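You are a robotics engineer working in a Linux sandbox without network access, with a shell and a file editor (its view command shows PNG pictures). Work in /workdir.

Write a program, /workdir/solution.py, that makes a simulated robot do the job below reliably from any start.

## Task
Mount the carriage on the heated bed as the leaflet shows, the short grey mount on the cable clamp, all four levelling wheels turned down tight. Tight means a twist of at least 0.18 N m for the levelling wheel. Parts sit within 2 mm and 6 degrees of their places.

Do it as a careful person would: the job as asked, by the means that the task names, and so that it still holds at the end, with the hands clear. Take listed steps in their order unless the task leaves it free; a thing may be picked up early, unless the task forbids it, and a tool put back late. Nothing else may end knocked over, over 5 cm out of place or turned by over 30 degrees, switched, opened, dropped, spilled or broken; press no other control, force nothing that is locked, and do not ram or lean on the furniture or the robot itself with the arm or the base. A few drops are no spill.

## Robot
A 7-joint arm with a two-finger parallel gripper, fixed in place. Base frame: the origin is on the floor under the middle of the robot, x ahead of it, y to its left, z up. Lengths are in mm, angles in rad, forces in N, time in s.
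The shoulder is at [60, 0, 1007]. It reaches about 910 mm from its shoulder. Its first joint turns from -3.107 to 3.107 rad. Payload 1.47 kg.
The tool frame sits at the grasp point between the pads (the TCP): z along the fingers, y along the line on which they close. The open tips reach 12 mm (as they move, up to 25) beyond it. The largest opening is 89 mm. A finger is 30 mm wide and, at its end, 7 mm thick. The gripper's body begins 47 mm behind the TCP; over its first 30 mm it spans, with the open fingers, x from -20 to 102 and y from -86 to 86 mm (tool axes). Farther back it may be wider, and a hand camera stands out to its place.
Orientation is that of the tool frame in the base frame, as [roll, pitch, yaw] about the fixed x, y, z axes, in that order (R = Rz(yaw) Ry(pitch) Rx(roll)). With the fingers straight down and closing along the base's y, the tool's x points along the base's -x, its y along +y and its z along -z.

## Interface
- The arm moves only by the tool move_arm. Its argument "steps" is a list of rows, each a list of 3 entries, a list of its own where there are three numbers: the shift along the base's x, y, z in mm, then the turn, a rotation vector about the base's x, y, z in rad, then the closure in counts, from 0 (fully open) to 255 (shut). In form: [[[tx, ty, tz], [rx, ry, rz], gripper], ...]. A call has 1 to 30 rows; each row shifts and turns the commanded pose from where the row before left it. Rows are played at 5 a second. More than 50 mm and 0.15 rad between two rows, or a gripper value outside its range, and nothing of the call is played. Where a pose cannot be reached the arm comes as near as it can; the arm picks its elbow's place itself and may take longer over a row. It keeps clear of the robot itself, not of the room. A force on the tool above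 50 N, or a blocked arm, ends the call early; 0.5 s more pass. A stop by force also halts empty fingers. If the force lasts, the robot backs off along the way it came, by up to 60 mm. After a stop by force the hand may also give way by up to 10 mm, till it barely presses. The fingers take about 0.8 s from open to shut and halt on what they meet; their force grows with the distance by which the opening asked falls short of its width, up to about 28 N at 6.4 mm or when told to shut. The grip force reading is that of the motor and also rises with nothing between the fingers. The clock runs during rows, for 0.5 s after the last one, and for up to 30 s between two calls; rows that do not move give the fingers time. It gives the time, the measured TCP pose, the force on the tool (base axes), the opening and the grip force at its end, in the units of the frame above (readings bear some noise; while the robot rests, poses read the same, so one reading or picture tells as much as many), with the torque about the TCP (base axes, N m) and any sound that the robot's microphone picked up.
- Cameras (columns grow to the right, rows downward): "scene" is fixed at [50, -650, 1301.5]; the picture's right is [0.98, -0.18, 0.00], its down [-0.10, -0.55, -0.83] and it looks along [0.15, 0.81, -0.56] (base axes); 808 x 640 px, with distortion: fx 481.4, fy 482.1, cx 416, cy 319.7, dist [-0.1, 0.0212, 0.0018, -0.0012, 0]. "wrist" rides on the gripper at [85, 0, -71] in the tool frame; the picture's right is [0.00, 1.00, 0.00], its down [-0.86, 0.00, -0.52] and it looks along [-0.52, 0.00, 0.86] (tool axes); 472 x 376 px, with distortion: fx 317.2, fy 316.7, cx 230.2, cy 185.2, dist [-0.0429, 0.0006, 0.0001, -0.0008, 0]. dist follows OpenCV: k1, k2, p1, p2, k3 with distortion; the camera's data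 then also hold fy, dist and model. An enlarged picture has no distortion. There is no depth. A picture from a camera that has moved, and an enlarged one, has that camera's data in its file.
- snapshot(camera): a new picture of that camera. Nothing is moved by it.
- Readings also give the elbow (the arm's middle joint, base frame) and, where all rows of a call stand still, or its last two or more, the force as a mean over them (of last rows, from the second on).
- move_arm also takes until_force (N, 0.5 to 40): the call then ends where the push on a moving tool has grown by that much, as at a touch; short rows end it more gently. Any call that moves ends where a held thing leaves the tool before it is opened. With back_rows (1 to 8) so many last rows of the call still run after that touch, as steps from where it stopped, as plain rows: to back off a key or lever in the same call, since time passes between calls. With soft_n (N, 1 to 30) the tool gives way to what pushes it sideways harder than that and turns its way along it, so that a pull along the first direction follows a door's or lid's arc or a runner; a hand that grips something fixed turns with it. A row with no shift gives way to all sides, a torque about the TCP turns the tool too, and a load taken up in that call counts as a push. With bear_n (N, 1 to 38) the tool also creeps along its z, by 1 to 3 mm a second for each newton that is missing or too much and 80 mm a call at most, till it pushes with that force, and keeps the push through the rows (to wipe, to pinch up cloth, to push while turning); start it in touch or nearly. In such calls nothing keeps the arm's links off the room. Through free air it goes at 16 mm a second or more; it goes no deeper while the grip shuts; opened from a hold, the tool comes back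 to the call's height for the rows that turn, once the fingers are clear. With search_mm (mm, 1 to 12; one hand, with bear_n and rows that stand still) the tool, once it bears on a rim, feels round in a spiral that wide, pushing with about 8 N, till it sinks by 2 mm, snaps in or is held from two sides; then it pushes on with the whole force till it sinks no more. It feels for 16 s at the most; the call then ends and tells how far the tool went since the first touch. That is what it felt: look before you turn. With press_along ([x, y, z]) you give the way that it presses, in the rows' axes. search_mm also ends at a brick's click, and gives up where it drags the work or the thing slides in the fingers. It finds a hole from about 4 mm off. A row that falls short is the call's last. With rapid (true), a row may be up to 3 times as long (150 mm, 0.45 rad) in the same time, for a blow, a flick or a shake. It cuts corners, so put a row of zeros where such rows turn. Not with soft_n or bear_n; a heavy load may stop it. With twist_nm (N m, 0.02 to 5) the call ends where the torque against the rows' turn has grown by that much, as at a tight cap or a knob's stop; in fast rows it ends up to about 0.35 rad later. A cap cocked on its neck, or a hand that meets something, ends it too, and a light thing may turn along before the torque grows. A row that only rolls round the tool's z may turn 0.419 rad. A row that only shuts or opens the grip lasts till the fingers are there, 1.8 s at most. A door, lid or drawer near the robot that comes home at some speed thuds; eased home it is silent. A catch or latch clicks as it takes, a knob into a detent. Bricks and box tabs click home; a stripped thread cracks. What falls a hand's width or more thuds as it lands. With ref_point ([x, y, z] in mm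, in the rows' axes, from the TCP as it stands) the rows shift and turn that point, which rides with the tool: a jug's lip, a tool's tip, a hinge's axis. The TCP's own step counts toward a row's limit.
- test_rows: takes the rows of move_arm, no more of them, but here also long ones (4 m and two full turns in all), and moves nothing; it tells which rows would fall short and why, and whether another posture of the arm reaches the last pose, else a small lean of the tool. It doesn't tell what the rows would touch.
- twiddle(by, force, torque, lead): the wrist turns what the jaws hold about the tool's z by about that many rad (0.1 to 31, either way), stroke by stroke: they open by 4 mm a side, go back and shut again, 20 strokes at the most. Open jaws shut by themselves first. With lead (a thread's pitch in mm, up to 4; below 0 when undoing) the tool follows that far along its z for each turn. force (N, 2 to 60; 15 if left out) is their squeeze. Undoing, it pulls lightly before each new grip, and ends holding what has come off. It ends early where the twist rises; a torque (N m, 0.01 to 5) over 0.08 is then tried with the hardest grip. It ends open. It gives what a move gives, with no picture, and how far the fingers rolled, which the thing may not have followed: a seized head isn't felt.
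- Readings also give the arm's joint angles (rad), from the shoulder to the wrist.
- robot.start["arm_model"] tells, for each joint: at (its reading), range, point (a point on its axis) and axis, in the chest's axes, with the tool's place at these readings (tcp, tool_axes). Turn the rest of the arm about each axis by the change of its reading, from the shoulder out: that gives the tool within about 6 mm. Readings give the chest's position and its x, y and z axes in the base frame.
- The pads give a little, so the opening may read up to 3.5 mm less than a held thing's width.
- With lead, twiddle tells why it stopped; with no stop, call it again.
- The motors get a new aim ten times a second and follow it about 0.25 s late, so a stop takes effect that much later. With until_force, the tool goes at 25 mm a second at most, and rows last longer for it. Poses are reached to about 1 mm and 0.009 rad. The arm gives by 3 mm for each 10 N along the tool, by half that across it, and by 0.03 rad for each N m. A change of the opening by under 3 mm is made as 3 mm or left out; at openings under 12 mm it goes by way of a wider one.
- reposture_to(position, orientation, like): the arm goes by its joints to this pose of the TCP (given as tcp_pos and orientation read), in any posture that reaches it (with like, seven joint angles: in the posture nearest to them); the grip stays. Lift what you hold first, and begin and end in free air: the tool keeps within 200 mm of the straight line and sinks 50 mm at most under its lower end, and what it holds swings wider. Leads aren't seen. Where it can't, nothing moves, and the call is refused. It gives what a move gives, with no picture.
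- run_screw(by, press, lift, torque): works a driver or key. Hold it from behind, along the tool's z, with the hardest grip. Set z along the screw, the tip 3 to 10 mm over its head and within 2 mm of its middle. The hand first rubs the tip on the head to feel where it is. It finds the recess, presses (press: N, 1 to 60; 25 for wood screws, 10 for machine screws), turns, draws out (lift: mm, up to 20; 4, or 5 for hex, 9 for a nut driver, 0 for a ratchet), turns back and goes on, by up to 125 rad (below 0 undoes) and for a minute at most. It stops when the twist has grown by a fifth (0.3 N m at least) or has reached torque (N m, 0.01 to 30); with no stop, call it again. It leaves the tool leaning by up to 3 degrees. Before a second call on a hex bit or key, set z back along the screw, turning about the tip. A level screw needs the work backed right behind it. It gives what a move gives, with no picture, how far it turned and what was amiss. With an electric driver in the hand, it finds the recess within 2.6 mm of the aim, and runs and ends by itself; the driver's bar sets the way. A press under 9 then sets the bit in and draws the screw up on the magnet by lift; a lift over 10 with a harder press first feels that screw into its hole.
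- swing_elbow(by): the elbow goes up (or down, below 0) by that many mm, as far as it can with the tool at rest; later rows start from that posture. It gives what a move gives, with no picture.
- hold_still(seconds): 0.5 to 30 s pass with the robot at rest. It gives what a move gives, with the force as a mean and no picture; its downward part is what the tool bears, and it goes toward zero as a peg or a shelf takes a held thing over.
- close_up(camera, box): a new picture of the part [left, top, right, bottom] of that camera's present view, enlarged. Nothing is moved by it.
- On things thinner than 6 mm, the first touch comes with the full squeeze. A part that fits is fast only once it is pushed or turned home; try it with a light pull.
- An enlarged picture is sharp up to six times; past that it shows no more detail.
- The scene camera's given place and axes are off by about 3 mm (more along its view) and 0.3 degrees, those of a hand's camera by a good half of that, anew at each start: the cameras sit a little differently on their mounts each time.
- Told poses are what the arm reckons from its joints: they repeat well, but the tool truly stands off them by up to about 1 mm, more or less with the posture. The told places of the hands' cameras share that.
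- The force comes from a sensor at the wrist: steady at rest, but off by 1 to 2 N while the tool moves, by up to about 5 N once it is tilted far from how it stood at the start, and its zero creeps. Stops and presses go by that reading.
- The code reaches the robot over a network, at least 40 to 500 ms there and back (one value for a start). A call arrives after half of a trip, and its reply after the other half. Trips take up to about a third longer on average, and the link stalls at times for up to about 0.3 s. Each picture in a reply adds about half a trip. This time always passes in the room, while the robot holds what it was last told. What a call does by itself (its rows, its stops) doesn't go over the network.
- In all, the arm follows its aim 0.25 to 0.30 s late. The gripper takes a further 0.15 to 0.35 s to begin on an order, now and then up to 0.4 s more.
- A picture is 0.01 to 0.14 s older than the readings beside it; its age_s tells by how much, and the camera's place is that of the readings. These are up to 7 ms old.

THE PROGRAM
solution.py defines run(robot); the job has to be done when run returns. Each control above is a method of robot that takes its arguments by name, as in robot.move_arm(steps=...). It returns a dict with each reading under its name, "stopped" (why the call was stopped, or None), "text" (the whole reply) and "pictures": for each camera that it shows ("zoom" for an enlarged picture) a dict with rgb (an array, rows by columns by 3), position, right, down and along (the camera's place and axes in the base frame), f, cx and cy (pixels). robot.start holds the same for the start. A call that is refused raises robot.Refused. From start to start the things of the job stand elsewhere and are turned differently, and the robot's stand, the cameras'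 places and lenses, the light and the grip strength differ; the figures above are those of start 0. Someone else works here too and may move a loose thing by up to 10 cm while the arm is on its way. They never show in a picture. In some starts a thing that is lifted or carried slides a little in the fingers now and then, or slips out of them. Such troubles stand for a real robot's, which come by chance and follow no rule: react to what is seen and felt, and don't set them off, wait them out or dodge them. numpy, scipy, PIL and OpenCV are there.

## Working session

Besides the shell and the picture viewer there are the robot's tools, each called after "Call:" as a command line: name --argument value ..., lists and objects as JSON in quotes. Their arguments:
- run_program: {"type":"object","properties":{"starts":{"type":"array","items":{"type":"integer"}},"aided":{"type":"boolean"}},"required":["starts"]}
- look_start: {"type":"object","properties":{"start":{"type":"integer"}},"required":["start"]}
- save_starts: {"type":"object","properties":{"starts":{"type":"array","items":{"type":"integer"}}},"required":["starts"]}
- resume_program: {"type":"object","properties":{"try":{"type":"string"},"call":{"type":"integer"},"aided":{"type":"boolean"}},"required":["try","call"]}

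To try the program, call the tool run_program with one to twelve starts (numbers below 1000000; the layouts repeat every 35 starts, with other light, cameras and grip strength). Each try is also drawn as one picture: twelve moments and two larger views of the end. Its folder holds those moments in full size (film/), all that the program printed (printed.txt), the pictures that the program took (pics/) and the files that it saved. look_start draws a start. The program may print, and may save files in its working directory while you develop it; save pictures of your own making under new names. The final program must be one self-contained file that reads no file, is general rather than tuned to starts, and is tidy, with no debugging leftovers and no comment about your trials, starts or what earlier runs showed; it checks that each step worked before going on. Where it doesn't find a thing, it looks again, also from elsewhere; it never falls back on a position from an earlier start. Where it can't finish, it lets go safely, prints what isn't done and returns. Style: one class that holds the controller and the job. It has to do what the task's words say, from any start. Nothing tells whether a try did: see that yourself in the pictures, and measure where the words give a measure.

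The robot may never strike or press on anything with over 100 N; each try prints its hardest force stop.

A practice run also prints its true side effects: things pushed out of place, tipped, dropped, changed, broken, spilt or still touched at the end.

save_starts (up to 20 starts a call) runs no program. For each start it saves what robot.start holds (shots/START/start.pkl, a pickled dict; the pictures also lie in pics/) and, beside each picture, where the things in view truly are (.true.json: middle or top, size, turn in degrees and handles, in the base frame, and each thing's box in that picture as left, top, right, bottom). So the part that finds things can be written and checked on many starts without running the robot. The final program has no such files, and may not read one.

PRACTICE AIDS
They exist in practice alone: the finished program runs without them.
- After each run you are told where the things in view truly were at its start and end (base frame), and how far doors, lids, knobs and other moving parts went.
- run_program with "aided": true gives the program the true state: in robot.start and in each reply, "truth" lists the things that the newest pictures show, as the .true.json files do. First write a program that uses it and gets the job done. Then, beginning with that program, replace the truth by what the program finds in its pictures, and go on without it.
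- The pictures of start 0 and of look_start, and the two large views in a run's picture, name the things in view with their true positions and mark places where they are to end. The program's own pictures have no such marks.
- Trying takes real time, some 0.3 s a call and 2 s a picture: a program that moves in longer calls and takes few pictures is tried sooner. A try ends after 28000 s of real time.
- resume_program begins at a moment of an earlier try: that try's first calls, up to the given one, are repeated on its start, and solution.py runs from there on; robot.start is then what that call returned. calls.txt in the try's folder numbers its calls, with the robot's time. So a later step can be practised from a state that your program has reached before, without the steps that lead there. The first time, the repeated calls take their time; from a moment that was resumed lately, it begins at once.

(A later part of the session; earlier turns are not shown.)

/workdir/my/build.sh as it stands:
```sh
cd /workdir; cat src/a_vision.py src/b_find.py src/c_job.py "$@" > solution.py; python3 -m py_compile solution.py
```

```bash
cd /workdir && sed -n 1,430p src/c_job.py
```

```text
# ---------------------------------------------------------------- the robot and its job

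STEPS = [(CLAMP, SCREWS[0]), (SHORT_MOUNT, SCREWS[0] + (0, 0, 3)), *[(TALL_MOUNT, screw) for screw in SCREWS[1:]],
         (CARRIAGE, np.array([0.0, 0, 18])), *[(WHEEL, screw + (0, 0, 21)) for screw in SCREWS]]
TIGHT = 0.18
STARTED = 4.5           # the height over its seat of a wheel whose thread has just taken
SEATED = 3.8            # the greatest height, as one picture measures it, of a part that is down on its seat
FULL_OPENING = 88.8
SHUT = 255
STILL = (np.zeros(3), np.zeros(3))
USUAL_BED_HEIGHT = 750.0
STROKE_END = 2.5
ARM_LENGTH, WRIST_BEHIND, WRIST_ASIDE = 648.8, 246.8, 76.0
FLAT = (4, 4, 0.3, 1e-4, 1e-4, 0.15)       # how far a fit may shift and turn a part that lies flat
PROPPED = (3, 3, 3, 0.08, 0.08, 0.1)
MAP_HALF, MAP_STEP = 480.0, 3.0
HAND_POINTS = np.array([(x, side * y, z) for side in (-1, 1) for x, y, z in (
    (-20, 86, -47), (20, 86, -47), (-20, 55, 5), (20, 55, 5), (-45, 60, -90), (45, 60, -90),
    (108, 28, -47), (120, 28, -80), (-60, 50, -160), (60, 50, -160))], float)


def stroke_step(lean):
    """The turn of one row: a plain roll of the hand may be faster than a leaning hand's turn."""
    return 0.14 if lean else 0.4


class BedAssembler:
    """The arm's controller and the job. A step that goes wrong raises RuntimeError and is tried anew."""

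    def __init__(self, robot):
        self.robot = robot
        self.troubles = (RuntimeError, robot.Refused)
        self.state = robot.start
        self.closure = 0
        self.shoulder = np.add(robot.start["chest position"], robot.start["arm_model"]["point"][1])
        self.wrist = view_of(robot.start["pictures"]["wrist"])
        self.camera = inv(self.tool) @ self.wrist.eye
        self.bed = self.wood = self.leaflet = None
        self.placed = []        # mounted parts, with their poses on the bed
        self.sighted = []       # places where loose parts seem to lie, the likeliest first
        self.map_centre = self.cells = None
        self.clutter = np.ones((int(2 * MAP_HALF / MAP_STEP),) * 2, bool)
        self.failed_grips = []
        self.held = self.grasp = self.held_width = self.release_lean = None

    # ------------------------------------------------------------ arm

    @property
    def tool(self):
        return frame(self.state["tcp_pos"], Rotation.from_euler("xyz", self.state["orientation"]).as_rotvec())

    @property
    def bench(self):
        return self.bed[2, 3] - BENCH_BELOW_BED

    @property
    def assembly(self):
        return [] if self.bed is None else [(BED, self.bed)] + [(thing, self.bed @ seat) for thing, seat in self.placed]

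    def play(self, rows, **guards):
        """Plays (shift, turn) rows; tells whether a guard stopped them."""
        steps = [[list(map(float, shift)), list(map(float, turn)), self.closure] for shift, turn in rows]
        for first in range(0, len(steps), 30):
            self.state = self.robot.move_arm(steps=steps[first:first + 30], **guards)
            if self.held and self.state["opening"] < self.held_width - 4:
                raise RuntimeError(f"the {self.held.name} slipped out of the fingers")
            if self.state["stopped"]:
                if not guards:
                    raise RuntimeError(self.state["stopped"])
                return True
        return False

    def set_opening(self, opening):
        closure = int(np.clip(round((FULL_OPENING - opening) / 0.35), 0, SHUT)) if opening else SHUT
        if closure != self.closure:
            self.closure = closure
            self.play([STILL] * 3)

    def bearing(self, place):
        return np.arctan2(place[1] - self.shoulder[1], place[0] - self.shoulder[0])

    def radius(self, place):
        return length((place - self.shoulder)[..., :2])

    def spare_reach(self, pose):
        """How much farther the arm could stretch at this tool pose."""
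        wrist = carry(pose, (0, 0, -WRIST_BEHIND)) - self.shoulder
        along = wrist @ pose[:3, 2]
        return ARM_LENGTH - np.hypot(along, length(wrist - along * pose[:3, 2]) - WRIST_ASIDE)

    def in_reach(self, pose):
        """The pose, shifted along its bearing if it is too far or too near."""
        outward = (pose[:3, 3] - self.shoulder) * (1, 1, 0) / self.radius(pose[:3, 3])
        pose = frame(outward * max(0.0, 290 - self.radius(pose[:3, 3]))) @ pose
        while self.spare_reach(pose) < 15 and self.radius(pose[:3, 3]) > 300:
            pose = frame(-5 * outward) @ pose
        return pose

    def last_joint(self, pose):
        """The angle of the last joint at this pose, with the elbow up."""
        return wrap(np.pi + self.bearing(pose[:3, 3]) - yaw_of(pose))

    def path(self, start, goal, step=40.0):
        """Poses on the straight way to a goal; the hand turns the way that its last joint allows."""
        spin = (wrap(self.bearing(goal[:3, 3]) - self.bearing(start[:3, 3]))
                + self.last_joint(start) - self.last_joint(goal))
        if length(turn_between(start, goal)) < 0.1 and length(goal[:2, 3] - start[:2, 3]) < 30:
            spin = wrap(spin)
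        tilt, shift = turn_between(level((0, 0, 0), spin) @ start, goal), goal[:3, 3] - start[:3, 3]
        count = int(max(length(shift) / step, (abs(spin) + length(tilt)) / 0.14)) + 1
        poses = []
        for share in np.linspace(0, 1, count + 1):
            pose = level((0, 0, 0), (share - 1) * spin) @ frame(turn=share * tilt) @ level((0, 0, 0), spin) @ start
            pose[:3, 3] = start[:3, 3] + share * shift
            poses.append(pose)
        return poses

    def follow(self, poses, rest=2, **guards):
        rows = [(b[:3, 3] - a[:3, 3], turn_between(a, b)) for a, b in zip(poses, poses[1:])]
        return self.play(rows + [STILL] * rest, **guards)

    def move(self, goal, step=40.0, rest=2, **guards):
        return self.follow(self.path(self.tool, goal, step), rest, **guards)

    def settle(self, goal, points, within):
        """Nudges the hand until these points of the tool frame stand over their goals."""
        for _ in range(8):
            errors = carry(goal, points) - carry(self.tool, points)
            if length(errors[:, :2]).max() < within:
                break
            turn = turn_between(self.tool, goal) * (length(turn_between(self.tool, goal)) > 0.006)
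            shift = errors.mean(0) - np.cross(turn, carry(self.tool, points).mean(0) - self.tool[:3, 3])
            self.play([(0.5 * shift, 0.6 * turn), STILL])
            within += 0.05

    def headroom(self, pose):
        """How far the hand keeps from the leaflet at this pose."""
        if self.leaflet is None:
            return np.inf
        foot, half = self.leaflet
        points = HAND_POINTS if self.held is None else np.vstack([HAND_POINTS, carry(self.grasp, self.held.hull)])
        x, y, z = carry(inv(foot) @ pose, points).T
        return np.max([z * LEAFLET_LEAN - y, np.abs(x) - half, z - LEAFLET_HEIGHT], 0).min()

    def travel(self, goal):
        """Goes to a pose over everything that stands on the bench, and round the leaflet."""
        points = [(x, y, 26) for x in (-15, 15) for y in (-25, 25)]
        if self.held:
            points = np.vstack([points, carry(self.grasp, self.held.hull)])
        hang = max(np.max(-np.asarray(points) @ pose[2, :3]) for pose in (self.tool, goal))
        safe = self.bed[2, 3] + (55 if CARRIAGE in [thing for thing, _ in self.placed] else 43) + hang
        start, end = (lifted(pose, max(0.0, safe - pose[2, 3])) for pose in (self.tool, goal))
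        routes = [[start, end]]
        for way in (-30, -80):
            hub = carry(self.bed, (0, way, max(start[2, 3], end[2, 3]) - self.bed[2, 3]))
            routes.append([start] + [frame(hub - pose[:3, 3]) @ pose for pose in (start, end)] + [end])
        paths = []
        for route in routes:
            stops = [self.tool] + route + [goal]
            paths.append(stops[:1] + [pose for a, b in zip(stops, stops[1:]) if not np.allclose(a, b)
                                      for pose in self.path(a, b, 25.0 if self.held else 40.0)[1:]])

        def margin(pose):
            return min(self.headroom(pose), 10 * self.spare_reach(pose))

        enough = min(20.0, margin(self.tool) - 1, margin(goal) - 1)
        self.follow(max(paths, key=lambda poses: min(enough, *map(margin, poses))))
        if length(self.tool[:3, 3] - goal[:3, 3]) > 6 or length(turn_between(self.tool, goal)) > 0.06:
            raise RuntimeError("the arm fell short of its goal")

    def reposture(self, goal):
        """Goes to a pose in free air and arrives there with the elbow up."""
        place = goal[:3, 3]
        self.state = self.robot.reposture_to(
            position=place.tolist(), orientation=Rotation.from_matrix(goal[:3, :3]).as_euler("xyz").tolist(),
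            like=[float(self.bearing(place)), 0.0, 0.0, 1.9, 0.0, 1.2, float(self.last_joint(goal))])
        self.play([STILL] * 2)

    def raise_elbow(self):
        """Undoes the sideways drift of the elbow, high over the near side of the bed."""
        if abs(self.state["joint angles"][2]) > 0.7:
            self.travel(self.easiest(lambda yaw: hand(carry(self.bed, (0, -60, 190)), yaw)))
            self.reposture(self.tool)

    def ease(self, pose):
        """How comfortable a tool pose is: below 0 it is ruled out."""
        joint = abs(self.last_joint(pose))
        return min((2.8 - joint) * 100, self.headroom(pose) - 8, (self.spare_reach(pose) - 8) * 10, 30.0)

    def easiest(self, pose_at, joint=None, bonus=lambda pose: 0.0):
        """The most comfortable pose_at(yaw), with the last joint near a given angle or else near its present one."""
        joint = self.last_joint(self.tool) if joint is None else joint
        return max(map(pose_at, np.arange(0, 2 * np.pi, 0.1)),
                   key=lambda pose: self.ease(pose) - abs(self.last_joint(pose) - joint) + bonus(pose))

    def lean_for(self, place):
        """The least lean with which the fingers can work at a place of the bed."""
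        place = carry(self.bed, place)
        poses = [grip_at(place + (0, 0, 12), self.bearing(place) + np.pi + 0.9, WHEEL.width, lean) for lean in LEANS]
        return next((lean for lean, pose in zip(LEANS, poses) if self.spare_reach(pose) > 8), LEANS[-1])

    # ------------------------------------------------------------ looking

    def look(self, points=None, margin=1.0):
        """A picture from the hand's camera, enlarged round these points if there are any."""
        self.wrist.eye = self.tool @ self.camera
        if points is None:
            picture = self.robot.snapshot(camera="wrist")["pictures"]["wrist"]
        else:
            size, pixels = self.wrist.size, project(self.wrist, points)
            half = size * np.clip(((np.ptp(pixels, axis=0) * margin + 12) / size).max(), 1 / 6, 0.97) / 2
            middle = np.clip((pixels.min(0) + pixels.max(0)) / 2, half, size - half)
            limits = [int(value) for value in np.r_[middle - half, middle + half].round()]
            picture = self.robot.close_up(camera="wrist", box=limits)["pictures"]["zoom"]
        view = view_of(picture, [(finger_shape(self.state["opening"]), self.tool)] + self.assembly)
        view.eye = self.wrist.eye
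        return view

    def viewpoint(self, place, yaw, distance, lean=0.0):
        """The tool pose from which the camera looks at a place from that far."""
        pose = leaning(hand((0, 0, 0), yaw), lean)
        return frame(place - carry(pose @ self.camera, (0, 0, distance))) @ pose

    def face(self, place, distance, turn=0.0):
        """Aims the camera at a place, with the hand turned by about that much from how it stands."""
        joint = self.last_joint(self.tool) - np.copysign(turn, self.last_joint(self.tool))
        goals = [self.easiest(lambda yaw: self.viewpoint(place, yaw, distance, lean), joint) for lean in LEANS]
        self.travel(next((goal for goal in goals if self.ease(goal) > 5), max(goals, key=self.ease)))

    def find_bed(self):
        """Finds the bed from the start's pictures, else from further places round the robot."""
        start, pictures = self.tool, self.robot.start["pictures"]
        views = [view_of(pictures["scene"]), view_of(pictures["wrist"], [(finger_shape(self.state["opening"]), start)])]
        high = max(start[2, 3], self.shoulder[2] + 40)
        self.set_opening(12)
        for sweep in (0.0, -0.6, 0.6, -1.2, 1.2, -1.8):
            for rough, _ in [guess for view in views for guess in spot_beds(view, USUAL_BED_HEIGHT)[:2]]:
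                if self.confirm_bed(rough[:3, 3], high):
                    return
            bearing = self.bearing(start[:3, 3]) + sweep
            place = np.r_[self.shoulder[:2] + 400 * np.array([np.cos(bearing), np.sin(bearing)]), high + 60]
            self.reposture(hand(place, bearing - 0.5))
            views = [self.look(), view_of(self.robot.snapshot(camera="scene")["pictures"]["scene"])]
        raise RuntimeError("the heated bed was not found")

    def confirm_bed(self, place, high):
        if not 300 < self.radius(place) < 850:
            return False
        goal = self.viewpoint(place, self.bearing(place) - 0.7, 250)
        self.reposture(self.in_reach(lifted(goal, high - goal[2, 3])))
        view = self.look()
        for _, bed in spot_beds(view, place[2])[:2]:
            bed, _ = fit(view, BED, bed, (20, 20, 20, 1e-4, 1e-4, 0.2), (14, 9, 6, 4, 3))
            close = self.look(carry(bed, BED.hull))
            bed, quality = fit(close, BED, bed, (9, 9, 9, 1e-4, 1e-4, 0.1), (5, 3, 2, 1.5))
            bed = turn_by_mark(close, bed)
            if quality > 0.5 and bed is not None:
                self.bed, self.wood = bed, wood_tone(view.rgb)
                self.map_centre = bed[:3, 3] - (0, 0, BENCH_BELOW_BED)
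                return True
        return False

    def survey(self, offset=(0, 0)):
        """Looks over the bench from above and notes where loose parts seem to lie."""
        self.set_opening(12)
        facing, views = yaw_of(self.bed) + np.pi / 2, []
        for x, y in ((130, -150), (130, 60), (-170, 60), (-170, -150)):
            place = carry(self.bed, (x + offset[0], y + offset[1], 290))
            self.travel(self.in_reach(hand(place, min(facing, self.bearing(place) - 0.4))))
            views.append(self.look())
            self.map_bench(views[-1])
        self.leaflet = self.leaflet or spot_leaflet(views, self.bed, self.wood)
        entries = []
        for view in views:
            ground = colours(view.rgb, self.wood)["wood"] | silhouette(view, view.screens[1:])
            for thing in (CLAMP, SHORT_MOUNT, TALL_MOUNT, CARRIAGE, WHEEL):
                for place, patch, misfit in spot_parts(view, thing, self.wood, self.bench):
                    reach = 22 if thing is CARRIAGE else 3
                    merit = ground[grown(patch, reach + 6) & ~grown(patch, reach)].mean() + 0.5 * (thing is CARRIAGE)
                    if merit > 0.5 and self.radius(place) < 880 and self.before_leaflet(place):
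                        entries.append((merit - misfit - 0.7 * self.near_bed(place, 0), thing, place))
        self.sighted = [entry[1:] for entry in sorted(entries, key=lambda entry: -entry[0])]
        self.log("survey", [(round(float(m), 2), t.name[:5], *p[:2].round().astype(int).tolist()) for m, t, p in sorted(entries, key=lambda entry: -entry[0])])

    def map_bench(self, view, taken=()):
        """Notes where the bench is not bare in a view, leaving out the (shape, pose) pairs that are taken off it."""
        rgb, seen, self.cells = plan_view(view, level(self.map_centre), MAP_HALF, MAP_STEP)
        gone = sample(silhouette(view, taken, grow=3).astype(np.float32), project(view, self.cells)) > 0
        self.clutter[seen | gone] = opened(~colours(rgb, self.wood)["wood"] & seen & ~gone, 3)[seen | gone]

    def near_bed(self, place, margin):
        return np.abs(carry(inv(self.bed), place)[..., :2]).max(-1) < BOARD + margin

    def before_leaflet(self, place):
        if self.leaflet is None:
            return True
        x, y, _ = carry(inv(self.leaflet[0]), place)
        return y < 5 or abs(x) > self.leaflet[1] + max(0.0, y)

    def calibrate(self):
        """Measures the bed and the camera's mount from four sides, and their height by a light touch."""
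        views, middle = [], self.bed[:3, 3]
        for side in (0.5, 2.0, 3.6, 5.4):
            goal = self.viewpoint(middle, self.bearing(middle) - side, 230)
            self.travel(self.in_reach(lifted(goal, max(0.0, 20 - self.headroom(goal)) / LEAFLET_LEAN)))
            for corner in rim(BED.solids[0], 1):
                views.append(self.look(carry(self.bed, 0.9 * corner + 22 * circle(8))))
        self.bed, mount = calibrate(views, self.bed)
        self.camera = self.camera @ mount
        self.set_opening(8)
        place = self.bed[:3, 3] + (0, 0, finger_reach(8))
        touch = self.easiest(lambda yaw: hand(place, yaw))
        self.travel(lifted(touch, 10))
        if not self.move(lifted(touch, -8), 1.5, 0, until_force=2.5):
            raise RuntimeError("the bed is not where the pictures show it")
        self.play([STILL] * 2)
        error = self.tool[2, 3] - place[2]
        self.bed = lifted(self.bed, error)
        self.camera = frame((0, 0, -error)) @ self.camera
        self.log("bed", self.bed[:3, 3], yaw_of(self.bed), "camera", self.camera[:3, 3], mount[:3, 3], error)

    def track_bed(self, place, cover):
        """Measures the bed anew round one of its places, as it has some play in its holder.

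        The cover is the (shape, pose) pair of the part in hand or on that place.
        """
        view = self.look(carry(self.bed, place * (1, 1, 0) + (70 if place[0] else 130) * circle(8)))
        view.screens = [screen for screen in view.screens if screen[0] is not BED] + [cover]
        spread = (2, 2, 0.05, 1e-4, 1e-4, 0.02)
        bed, quality = fit(view, BED, self.bed, spread)
        if quality < 0.9:
            poses = [self.bed @ frame((x, y, 0)) for x in (-3, 0, 3) for y in (-3, 0, 3)]
            bed, quality = best_fit(view, BED, poses, spread)
        self.log("track", carry(bed, place) - carry(self.bed, place), float(yaw_of(bed)) * 57.3, quality)
        if quality > 0.65:
            self.bed = level(bed[:3, 3], yaw_of(bed))

    def is_threaded(self, thing, pose):
        x, y, z = (carry(inv(self.bed), pose[:3, 3]) - SCREWS).T
        return thing is WHEEL and np.any((np.hypot(x, y) < 5) & (z < SCREW_TOP - 1))

    def sunk(self, thing, pose):
        """The share of a part that would lie inside the bench or the bed at this pose."""
        points = carry(pose, thing.points)
        return np.mean(points[:, 2] < surface_under(self.assembly[:1], points, self.bench) - 3)

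    def floors_under(self, view, thing, patch):
        """The heights at which the part that shows as a patch may be lying."""
        rises = np.arange(60)
        ray = np.array([on_plane(view, middle_of(patch), self.bench + thing.middle[2] + rise) for rise in rises])
        heights = surface_under(self.assembly, ray, self.bench)
        floors = {self.bench, *heights[np.abs(heights - self.bench - rises) < 4]}
        if self.near_bed(ray[10], 50 if thing is CARRIAGE else 0):
            floors |= {self.bed[2, 3] + rise for rise in ((0, 18, SCREW_TOP) if thing is CARRIAGE else (0,))}
        return floors

    def measure(self, wide, thing, patch):
        """The pose of the loose part that shows as a patch in a wide view, or None if it is no such part."""
        floors = self.floors_under(wide, thing, patch)
        trials = [trial for floor in floors for trial in resting_poses(wide, thing, patch, floor)]
        trials.sort(key=lambda trial: -trial[0])
        if trials[0][0] < 0.4:
            return None
        close = self.look(carry(trials[0][1], thing.hull), 1.6)
        poses = [pose for score, pose in trials if score > trials[0][0] - 0.25]

        def merit(entry):
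            pose, quality = entry
            return quality + 0.04 * (lean_of(pose) < 0.01) - 0.06 * (not lies_flat(pose)) - self.sunk(thing, pose)

        def laid_flat(pose):
            return best_fit(close, thing, phases_of(thing, pose), FLAT, spans=(4, 3, 2, 1.2, 0.7, 0.7))

        found = [laid_flat(pose) for pose in poses]
        flat = max(map(merit, found))
        if max(map(merit, found)) < 0.76 or len(floors) > 1:
            found += sift(close, thing, poses[:4] + propped_poses(wide, thing, patch, poses[:5], floors))
            pose, _ = max(found, key=merit)
            if lean_of(pose) < 0.08:
                places = [on_plane(close, project(close, pose[:3, 3]), floor) for floor in floors]
                found += [laid_flat(level(place, yaw_of(pose))) for place in places]
        best = max(found, key=merit)
        pose = best[0]
        share = colour_share(close, thing, pose, self.wood)
        self.log("measure", thing.name, pose[:3, 3], "lean", lean_of(pose), "q", merit(best), "flat", flat, "share", share, "score", trials[0][0])
        if merit(best) < 0.62 or share < 0.55 or self.is_threaded(thing, pose):
            return None
        return flipped(thing, pose) if thing.smooth and lean_of(pose) > np.pi / 2 else pose

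    def inspect(self, thing, place):
        """Looks for a loose part at a place, from a second side if the view is hindered; gives its pose or None."""
        self.set_opening(FULL_OPENING if thing is CARRIAGE else 12)
        for turn in (0.0, 2.0):
            self.face(place, 270 if thing is CARRIAGE else 210, turn)
            wide = self.look()
            spots = [spot for spot in spot_parts(wide, thing, self.wood, self.bench) if self.before_leaflet(spot[0])]
            for spot, patch, _ in sorted(spots, key=lambda spot: length(spot[0] - place) + 60 * spot[2])[:3]:
                pose = self.measure(wide, thing, patch)
                if pose is not None:
                    self.map_bench(wide, [(thing, pose)])
                    return pose
                behind_fingers = (grown(patch, 5) & silhouette(wide, wide.screens[:1])).any()
                if not turn and (self.near_bed(spot, 30) or behind_fingers):
                    place = spot
                    break
            else:
                break
        return None

    def locate(self, thing):
        """Brings the camera over a loose part of this kind and gives its pose."""
        self.set_opening(12)
        self.raise_elbow()
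        for offset in ((0, 0), (-70, 40), (80, -40), None):
            for _ in range(8):
                place = next((place for kind, place in self.sighted if kind is thing), None)
                if place is None:
                    break
                self.sighted = [entry for entry in self.sighted if entry[0] is not thing or length(entry[1] - place) > 18]
                pose = self.inspect(thing, place)
                if pose is not None:
                    middle = carry(pose, thing.middle)
                    self.sighted = [(thing, middle)] + [entry for entry in self.sighted if length(entry[1] - middle) > 18]
                    if length(middle - place) > 40:
                        self.sighted.append((thing, place))
                    return pose
            if offset is not None:
                self.survey(offset)
```

```bash
cd /workdir && sed -n 431,840p src/c_job.py
```

```text
        raise LookupError(f"no loose {thing.name} was found")

    def height_on(self, thing, place):
        """How far above its seat a part sits on its screws; infinite if it is not seen there."""
        self.track_bed(place, (thing, self.bed @ frame(place)))
        seat, clear = self.bed @ frame(place), SCREW_TOP - place[2]
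        view = self.look(np.vstack([carry(lifted(seat, rise), thing.hull) for rise in (0, clear / 2)]), 1.2)
        poses = [pose for rise in np.arange(0, clear, 3) for pose in phases_of(thing, lifted(seat, rise))]
        pose, quality = best_fit(view, thing, poses, (1.5, 1.5, 3, 0.01, 0.01, 0.1))
        offset = carry(inv(seat), pose[:3, 3])
        share = colour_share(view, thing, pose, self.wood)
        self.log("height", thing.name, offset, turn_between(seat, pose), quality, share)
        good = quality > 0.5 and share > 0.55 and length(offset[:2]) < 3 and lean_of(pose) < 0.08
        return offset[2] if good else np.inf

    # ------------------------------------------------------------ handling

    def obstacles(self, thing, pose, clutter=13.0):
        """The floor of a part, and points on top of all that stands round it; unknown things count as that high."""
        distance = length((self.cells - carry(pose, thing.middle))[..., :2])
        near = (distance > 6) & (distance < 140)
        points, floor = self.cells[near], carry(pose, thing.hull)[:, 2].min()
        points[:, 2] = np.maximum(surface_under(self.assembly, points, self.bench), self.bench + clutter * self.clutter[near])
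        return floor, points[points[:, 2] > floor + 2.5]

    def choose_grip(self, thing, pose, lean):
        """The best grip on a part, if possible one with the given lean with which it can be mounted."""
        everything, known = self.obstacles(thing, pose), self.obstacles(thing, pose, 0.0)

        def merit(grip):
            ease = self.ease(grip.goal)
            if ease < 0:
                return ease - 200
            gap = min(room(grip.goal, grip.width + 10, everything), 8.0)
            grip.blocked = gap < 2 and room(grip.goal, grip.width + 6.5, known) < -0.5
            again = sum(abs(grip.goal[:3, 1] @ failed[:3, 1]) > 0.92 and length((grip.goal - failed)[:3, 3]) < 4
                        for failed in self.failed_grips)
            turn = abs(self.last_joint(grip.goal) - self.last_joint(self.tool))
            return min(ease, 10 + 2.5 * gap) + 0.1 * ease - 0.3 * turn - 45 * grip.blocked - 12 * again - grip.cost

        if lean_of(pose) > 0.55 and thing is not CARRIAGE:
            kinds = [righting_grips(thing, pose)]
        else:
            kinds = [holding_grips(thing, pose, trial) for trial in dict.fromkeys((lean, *LEANS))]
        best = []
        for grips in kinds + [makeshift_grips(sum(kinds, []) + plain_grips(thing, pose))]:
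            best.append(max(grips, key=merit))
            if merit(best[-1]) > 5:
                break
        return max(best, key=merit)

    def pick(self, thing, lean):
        """Takes a loose part; tells whether it is held as it is to be mounted, with this lean."""
        pose = self.locate(thing)
        grip = self.choose_grip(thing, pose, lean)
        if self.ease(grip.goal) < -4:
            self.sighted.append(self.sighted.pop(0))
            raise RuntimeError(f"the {thing.name} lies where the hand cannot take it")
        if grip.blocked or len(self.failed_grips) > 2:
            self.failed_grips = []
            return self.drag(thing, pose)
        spread = FLAT if lies_flat(pose) else PROPPED
        roomy = room(grip.goal, grip.width + 12, self.obstacles(thing, pose)) > 2
        self.set_opening(grip.width + (12 if roomy else 6.5))
        self.travel(grip.goal @ frame((0, 0, -75 if thing is CARRIAGE else -35)))
        seen, quality = fit(self.look(carry(pose, thing.hull), 1.4), thing, pose, spread)
        self.log("again", seen[:3, 3] - pose[:3, 3], quality, "headroom", self.headroom(grip.goal), "lean", grip.lean, grip.width, "cost", grip.cost, "room", room(grip.goal, grip.width + 6.5, self.obstacles(thing, pose)), room(grip.goal, grip.width + 6.5, self.obstacles(thing, pose, 0.0)))
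        if quality < 0.45:
            raise RuntimeError(f"the {thing.name} is no longer where it was")
        shift = frame(carry(seen, thing.middle) - carry(pose, thing.middle))
        goal = (shift if thing.round else seen @ inv(pose)) @ grip.goal
        above = goal @ frame((0, 0, -2 * thing.middle[2] - 3 - 22 * np.sin(lean_of(pose)) * (thing is WHEEL)))
        self.move(above, rest=0)
        self.settle(above, np.array([[0, 0, 25.0]]), 0.7)
        self.failed_grips.append(goal)
        self.move(frame(goal[:3, 3] - above[:3, 3]) @ self.tool, 4, 0, until_force=4)
        short = (goal - self.tool)[:3, 3] @ goal[:3, 2]
        if short > 6.5:
            raise RuntimeError(f"the fingers met something on their way to the {thing.name}")
        self.set_opening(0)
        self.log("gripped", self.state["opening"], "short", short)
        if not -4.5 < self.state["opening"] - grip.width < 2.5:
            raise RuntimeError(f"the fingers missed the {thing.name}")
        view = self.look(carry(seen, thing.hull), 1.4)
        pose, quality = fit(view, thing, seen, spread)
        if quality < 0.5:
            pose, quality = sift(view, thing, phases_of(thing, seen))[0]
        self.log("in hand", (inv(self.tool) @ pose)[:3, 3], quality)
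        if quality < 0.4:
            raise RuntimeError(f"the {thing.name} is not seen in the fingers")
        self.failed_grips.pop()
        self.sighted.pop(0)
        self.held, self.grasp, self.held_width = thing, inv(self.tool) @ pose, self.state["opening"]
        self.release_lean = grip.lean
        self.draw_clear()
        return grip.lean == lean and grip.cost == 0 and short < 3 and lean_of(pose) < 0.01

    def drag(self, thing, pose):
        """Lays the shut fingers on a part that cannot be gripped and draws it away from what hems it in."""
        middle, top = carry(pose, thing.middle), carry(pose, thing.hull)[:, 2].max()
        obstacles = self.obstacles(thing, pose)
        offsets = np.vstack([middle - obstacles[1], 99 * (middle - self.bed[:3, 3])]) * (1, 1, 0)
        away = (offsets / length(offsets)[:, None] ** 4).sum(0)
        goal = self.easiest(lambda yaw: hand(middle + (0, 0, finger_reach(0)), yaw),
                            bonus=lambda goal: 3 * min(room(lifted(goal, 5), 0, obstacles), 5.0))
        self.log("shove", away / length(away), self.ease(goal))
        self.set_opening(0)
        self.travel(lifted(goal, top - middle[2] + 6))
        if self.move(goal, 2, 0, until_force=3):
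            self.play([(2.5 * away / length(away), np.zeros(3))] * 9, bear_n=3.0)
        self.move(lifted(self.tool, 40), 10)

    def draw_clear(self):
        """Draws a part that was taken from under the carriage's edge out sideways."""
        points = carry(self.tool @ self.grasp, self.held.points)
        roof = [(thing, pose) for thing, pose in self.assembly if thing is CARRIAGE]
        for shift in [reach * way for reach in (0, 6, 12, 20, 30) for way in circle(12)]:
            if surface_under(roof, points + 0.8 * shift, self.bench).max() < points[:, 2].max() + 2:
                break
        if shift.any():
            self.move(lifted(self.tool, 3), 3, 1)
            self.move(frame(shift) @ self.tool, 3, until_force=6)

    def check_grasp(self):
        """Measures the held part anew, since it may have slid in the fingers; gives the view."""
        thing, axes = self.held, self.tool[:3, :3]
        pose = self.tool @ self.grasp
        view = self.look(carry(pose, thing.hull), 1.7)
        seen, quality = fit(view, thing, pose, (1, 1, 0.1, 0.003, 0.003, 0.02), axes=axes)
        moved = length(carry(seen, thing.hull) - carry(pose, thing.hull)).max()
        self.log("grasp", self.state["opening"], "moved", moved, quality)
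        if moved > 0.5 or quality < 0.6:
            middle = carry(pose, thing.middle)
            poses = [frame(middle + axes @ (x, 0, z), axes @ (0, tilt, 0)) @ frame(-middle) @ pose
                     for x in (-4, 0, 4) for z in (-2, 2, 6) for tilt in (-0.25, 0, 0.25)]
            seen, quality = best_fit(view, thing, poses + [pose], (6, 0.5, 6, 0.01, 0.3, 0.2), axes=axes)
            seen, quality = best_fit(view, thing, phases_of(thing, seen), (3, 0.5, 3, 0.01, 0.1, 0.1), axes=axes)
            self.log("SLID", axes.T @ (seen[:3, 3] - pose[:3, 3]), axes.T @ turn_between(pose, seen), quality)
        if quality < 0.45:
            raise RuntimeError(f"the {thing.name} is not seen in the fingers")
        self.grasp = inv(self.tool) @ seen
        return view

    def aim(self, thing, seat):
        """The tool pose that brings the held part to its seat."""
        def pose_at(yaw):
            return seat @ level((0, 0, 0), yaw) @ inv(self.grasp)

        if thing is WHEEL:
            return self.easiest(pose_at, -STROKE_END)
        if thing.round:
            obstacles = self.obstacles(thing, seat)
            return self.easiest(pose_at, bonus=lambda goal: 3 * min(room(goal, thing.width + 9, obstacles), 3.0))
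        return max(map(pose_at, (0, np.pi) if thing is CARRIAGE else (0,)),
                   key=lambda goal: self.ease(goal) - abs(self.last_joint(goal) - self.last_joint(self.tool)))

    def put(self, thing, place):
        """Threads the held part on its screws, lowers it as far as it goes and lets go of it."""
        clear = SCREW_TOP - place[2]
        hover = clear + (28 if thing is WHEEL else 14)
        seat = inv(self.bed) @ self.aim(thing, self.bed @ frame(place)) @ self.grasp
        self.travel(lifted(self.bed @ seat @ inv(self.grasp), hover))
        for nudge in ((0, 0), (0, 0), (1.3, 0), (-1.3, 0), (0, 1.3), (0, -1.3), (2.6, 0), (-2.6, 0)):
            view, slack = self.check_grasp(), self.state["force"][2]
            self.track_bed(place, (thing, self.tool @ self.grasp))
            target = self.bed @ seat
            if thing.round:
                view.screens = [view.screens[0], (thing, self.tool @ self.grasp)]
                screw = self.bed @ frame(place * (1, 1, 0))
                seen, quality = fit(view, SCREW, screw, (1, 1, 0.05, 1e-4, 1e-4, 1e-4), (1.5, 1, 0.6, 0.4))
                self.log("screw", (seen - screw)[:3, 3], quality)
                if quality > 0.7:
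                    target = frame((seen - screw)[:3, 3]) @ target
            goal = target @ inv(self.grasp) @ frame((*nudge, 0))
            if abs(np.pi - lean_of(goal) - self.release_lean) > 0.3:
                raise RuntimeError(f"the {thing.name} has tipped in the fingers")
            if self.move(lifted(goal, clear + 3), 5, 0, until_force=6):
                if (self.tool @ self.grasp)[2, 3] > self.bed[2, 3] + SCREW_TOP + 6:
                    raise RuntimeError(f"something is in the way of the {thing.name}")
            self.settle(lifted(goal, clear + 3), carry(self.grasp, thing.holes), 0.4)
            self.log("settled", (self.tool @ self.grasp - goal @ self.grasp)[:3, 3])
            stopped = self.move(lifted(self.tool, goal[2, 3] - 1.5 - self.tool[2, 3]), 2, 0, until_force=5)
            self.log("lowered", self.tool[:3, 3] - goal[:3, 3], self.state["force"], stopped)
            if thing is WHEEL and self.start_thread(target, slack):
                return
            if thing is not WHEEL and self.slide_home(goal, clear):
                self.let_go()
                return self.move(lifted(self.tool, 75 if thing is CARRIAGE else 35))
            self.move(lifted(goal, hover))
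        raise RuntimeError(f"the {thing.name} does not go on its screw")

    def slide_home(self, goal, clear):
        """Helps a part that has caught on its way down the screws; tells whether it may be let go."""
        if self.tool[2, 3] - goal[2, 3] > clear - 5:
            self.play([STILL] * 5, bear_n=5.0, search_mm=2.5, press_along=[0, 0, -1])
            self.log("searched", self.tool[:3, 3] - goal[:3, 3], self.state["force"], self.state["stopped"])
        return self.tool[2, 3] - goal[2, 3] < (clear - 12 if self.held.round else 2.5)

    def let_go(self):
        self.held = None
        self.set_opening(self.state["opening"] + 9)

    def free_place(self):
        """The tool pose that sets the held part down upright on a bare, handy place of the bench."""
        thing, lean = self.held, self.release_lean
        bare = ~self.clutter & ~self.near_bed(self.cells, 5)
        free = cv2.distanceTransform(bare.astype(np.uint8), cv2.DIST_L2, 3) * MAP_STEP
        body = np.vstack([carry(self.grasp, thing.points[::6]), finger_shape(self.held_width + 9).hull, HAND_POINTS])
        places = self.cells[::6, ::6][free[::6, ::6] > 15]
        goals = []
        for place in places[np.abs(self.radius(places) - 520) < 160]:
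            for turn in np.arange(-1.6, 1.7, 0.4):
                pose = leaning(hand((0, 0, 0), self.bearing(place) + np.pi + turn), lean)
                pose = frame(place - carry(pose @ self.grasp, thing.middle)) @ pose
                points = carry(pose, body)
                lowest = points[:, 2].min()
                low = points[points[:, 2] < lowest + 20 + 40 * lean]
                gap = sample(free, ((low - self.map_centre)[None, :, :2] + MAP_HALF) / MAP_STEP).min()
                way = length(place - self.tool[:3, 3])
                merit = min(gap, 25.0) - 0.02 * way - 6 * (way < 60) - abs(turn)
                goals.append((merit, lifted(pose, self.bench - lowest)))
        if not goals:
            raise RuntimeError("there is no bare place on the bench")
        goals = sorted(goals, key=lambda entry: -entry[0])[:600]
        merit, goal = max(goals, key=lambda entry: entry[0] + self.ease(entry[1]) + min(self.headroom(entry[1]), 90) / 6)
        self.log("free place", goal[:3, 3], merit, self.ease(goal))
        return goal

    def set_down(self):
        goal = self.free_place()
        self.travel(lifted(goal, 20))
        self.move(lifted(goal, -3), 2, 0, until_force=3)
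        self.sighted.insert(0, (self.held, carry(self.tool @ self.grasp, self.held.middle)))
        self.let_go()
        self.move(self.tool @ frame((0, 0, -35)), 10)

    # ------------------------------------------------------------ wheels

    def turn_about(self, centre, angle, step, rest=2, **guards):
        """Turns the hand clockwise about an upright axis while it follows the thread."""
        turns = np.linspace(0, angle, int(abs(angle) / step) + 2)
        return self.follow([lifted(turned(self.tool, centre, turn), -PITCH * turn / (2 * np.pi)) for turn in turns],
                           rest, **guards)

    def sweep(self, centre, way):
        """How far the hand can turn about an upright axis, clockwise (way 1) or back (way -1)."""
        angles = np.arange(0, max(0.0, STROKE_END - way * self.last_joint(self.tool)) + 0.01, 0.1)
        poses = [turned(self.tool, centre, way * angle) for angle in angles]
        margins = np.array([min(self.headroom(pose) - 8, self.spare_reach(pose) - 6) for pose in poses])
        return angles[np.cumprod(margins > min(0.0, margins[0] - 0.5)).sum() - 1]

    def start_thread(self, seat, slack):
        """Turns the held wheel on to its screw under a light push; tells whether it took.

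        In doubt, it is tried with a light pull; slack is the upward force that is read in free air.
        """
        centre = seat[:3, 3]
        self.turn_about(centre, self.sweep(centre, 1), 0.14, bear_n=3.0, twist_nm=0.12)
        self.play([STILL] * 2)
        depth = self.bed[2, 3] + SCREW_TOP - (self.tool @ self.grasp)[2, 3]
        self.log("thread", self.last_joint(self.tool), "depth", depth, self.state["force"], self.state["ft_torque"])
        if depth < 2.5:
            self.move(lifted(self.tool, 4.5), 1.5, 3)
            self.log("pull", self.state["force"], slack)
            if self.state["force"][2] > slack - 1.5:
                self.turn_about(centre, -self.sweep(centre, -1), 0.14)
                return False
            self.move(lifted(self.tool, -4), 1.5)
        self.held = None
        return True

    def wheel_grip(self, wheel, yaw, lean):
        return grip_at(wheel[:3, 3] + (0, 0, 5), yaw, WHEEL.width, lean)

    def regrip_wheel(self, place, height, lean):
        """Lets go of a wheel on its screw, turns back and takes it anew; gives its pose."""
        self.set_opening(WHEEL.width + 9)
        seat = self.bed @ frame(place)
        goal = self.wheel_grip(lifted(seat, height), yaw_of(self.tool), lean)
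        angle = self.sweep(seat[:3, 3], -1)
        back = [turned(goal, seat[:3, 3], -turn) for turn in np.linspace(0, angle, int(angle / stroke_step(lean)) + 2)]
        self.follow(self.path(self.tool, goal, 8) + back[1:])
        view = self.look(carry(lifted(seat, height), WHEEL.hull), 1.3)
        pose, quality = best_fit(view, WHEEL, phases_of(WHEEL, lifted(seat, height)), (2, 2, 2, 0.02, 0.02, 0.1))
        self.log("wheel", pose[:3, 3] - seat[:3, 3], lean_of(pose), quality, np.array(self.state["joint angles"]))
        if quality < 0.5 or lean_of(pose) > 0.1:
            raise RuntimeError("the levelling wheel does not sit on its screw")
        self.bed = frame((pose - seat)[:3, 3] * (1, 1, 0)) @ self.bed
        self.settle(self.wheel_grip(pose, yaw_of(self.tool), lean), np.array([[0, 0, 24.0]]), 0.7)
        self.set_opening(0)
        if abs(self.state["opening"] - WHEEL.width) > 3:
            raise RuntimeError("the fingers missed the levelling wheel")
        return pose

    def pull_tight(self, centre, twists):
        """Turns on in small steps, noting the twists, until it has been well over what is asked."""
        while self.sweep(centre, 1) > 0.05:
            self.turn_about(centre, 0.1, 0.06, 1)
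            twists.append(self.state["ft_torque"][2])
            if sum(twist > TIGHT + 0.07 for twist in twists) >= 2 or sum(twist > TIGHT + 0.03 for twist in twists) >= 5:
                self.log("TIGHT", np.array(twists))
                return True
            if len(twists) > 6 and max(twists[-6:]) < 0.06:
                break
        self.log("not yet tight", np.array(twists))
        return False

    def tighten(self, place, height, lean):
        """Turns a wheel that sits on its screw down, stroke by stroke, until it is tight."""
        turned_by, twists = 0.0, []
        for _ in range(60):
            wheel = self.regrip_wheel(place, height, lean)
            centre, start = (wheel if lean else self.tool)[:3, 3], self.last_joint(self.tool)
            stopped = self.turn_about(centre, self.sweep(centre, 1), **(
                dict(step=0.14, bear_n=3.0) if height > STARTED else dict(step=stroke_step(lean))), twist_nm=0.1)
            stroke = self.last_joint(self.tool) - start
            height = max(0.0, wheel[2, 3] - self.bed[2, 3] - place[2] - PITCH * stroke / (2 * np.pi))
            if (stopped or self.state["ft_torque"][2] > 0.08) and self.pull_tight(centre, twists):
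                self.set_opening(WHEEL.width + 9)
                return self.move(lifted(self.tool, 35))
            turned_by += max(stroke, 1.0)
            if turned_by > 24 * np.pi:
                break
        raise RuntimeError("the levelling wheel does not get tight")

    # ------------------------------------------------------------ the job

    def recover(self):
        """Empties and frees the hand after a mishap."""
        thing, self.held = self.held, None
        self.play([STILL] * 4)
        if thing and self.state["opening"] > self.held_width - 4:
            self.held = thing
            return self.set_down()
        if thing:
            below = carry(self.tool @ self.grasp, thing.middle)
            self.sighted.insert(0, (thing, np.r_[below[:2], self.bench + thing.middle[2]]))
        elif self.closure == SHUT:
            self.let_go()
        self.move(lifted(self.tool, max(0.0, self.bed[2, 3] + 85 - self.tool[2, 3])), 20)

    def attempt(self, thing, place, first):
        """One go at a step; a later one starts with a look at what is on the screws already."""
        height, lean = np.inf, self.lean_for(place) if thing.round else 0.0
        if not first and self.near_bed(self.tool[:3, 3], 40):
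            self.face(carry(self.bed, place), 260 if thing is CARRIAGE else 190)
            height = self.height_on(thing, place)
        if height > (np.ptp(WHEEL.hull[:, 2]) if thing is WHEEL else SEATED):
            for _ in range(8):
                if self.pick(thing, lean):
                    break
                if self.held:
                    self.set_down()
            else:
                raise RuntimeError(f"no good grip on the {thing.name} was had")
            self.put(thing, place)
            height = STARTED
        elif thing is WHEEL:
            self.set_opening(WHEEL.width + 9)
            above = self.bed @ frame(place + (0, 0, height + 15))
            self.travel(self.easiest(lambda yaw: self.wheel_grip(above, yaw, lean)))
        if thing is WHEEL:
            self.tighten(place, height, lean)
        if abs(self.height_on(thing, place)) > SEATED:
            self.sighted.insert(0, (thing, carry(self.bed, place + thing.middle)))
            raise RuntimeError(f"the {thing.name} is not down on its seat")

    def install(self, thing, place):
        self.failed_grips, troubled = [], False
        for _ in range(10):
            try:
                if troubled:
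                    self.recover()
                self.attempt(thing, place, not troubled)
                return self.placed.append((thing, frame(place)))
            except self.troubles as trouble:
                print(f"Trying again: {trouble}")
                troubled = True
        raise RuntimeError(f"the {thing.name} could not be mounted")

    def withdraw(self):
        """Leaves the hand empty and clear of the work."""
        for _ in range(2):
            try:
                if self.bed is not None:
                    self.recover()
                    self.travel(self.easiest(lambda yaw: hand(carry(self.bed, (0, -60, 190)), yaw)))
                return
            except self.troubles as trouble:
                print(f"While withdrawing: {trouble}")

    def log(self, *words):
        pass

    def run(self):
        try:
            self.find_bed()
            self.survey()
            self.calibrate()
            for thing, place in STEPS:
                self.install(thing, place)
            print("The carriage is mounted and all four wheels are tight.")
        except (*self.troubles, LookupError) as trouble:
            left = ", ".join(thing.name for thing, _ in STEPS[len(self.placed):])
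            print(f"Stopped: {trouble}. Not mounted: {left}.")
        self.withdraw()


def run(robot):
    BedAssembler(robot).run()
```

```bash
cd /workdir && sh my/build.sh src/dev.py && tail -3 solution.py && ls runs | tail -5
```

```text
        traceback.print_exc(file=__import__('sys').stdout)
    pickle.dump((robot.start, p.calls), open('calls.pkl', 'wb'))
    pickle.dump({k: getattr(job, k) for k in ('bed', 'wood', 'leaflet', 'grasp', 'camera', 'sighted', 'placed', 'clutter', 'map_centre')}, open('job.pkl', 'wb'))
016_start3
016_start4
017_start10
017_start6
017_start9
```

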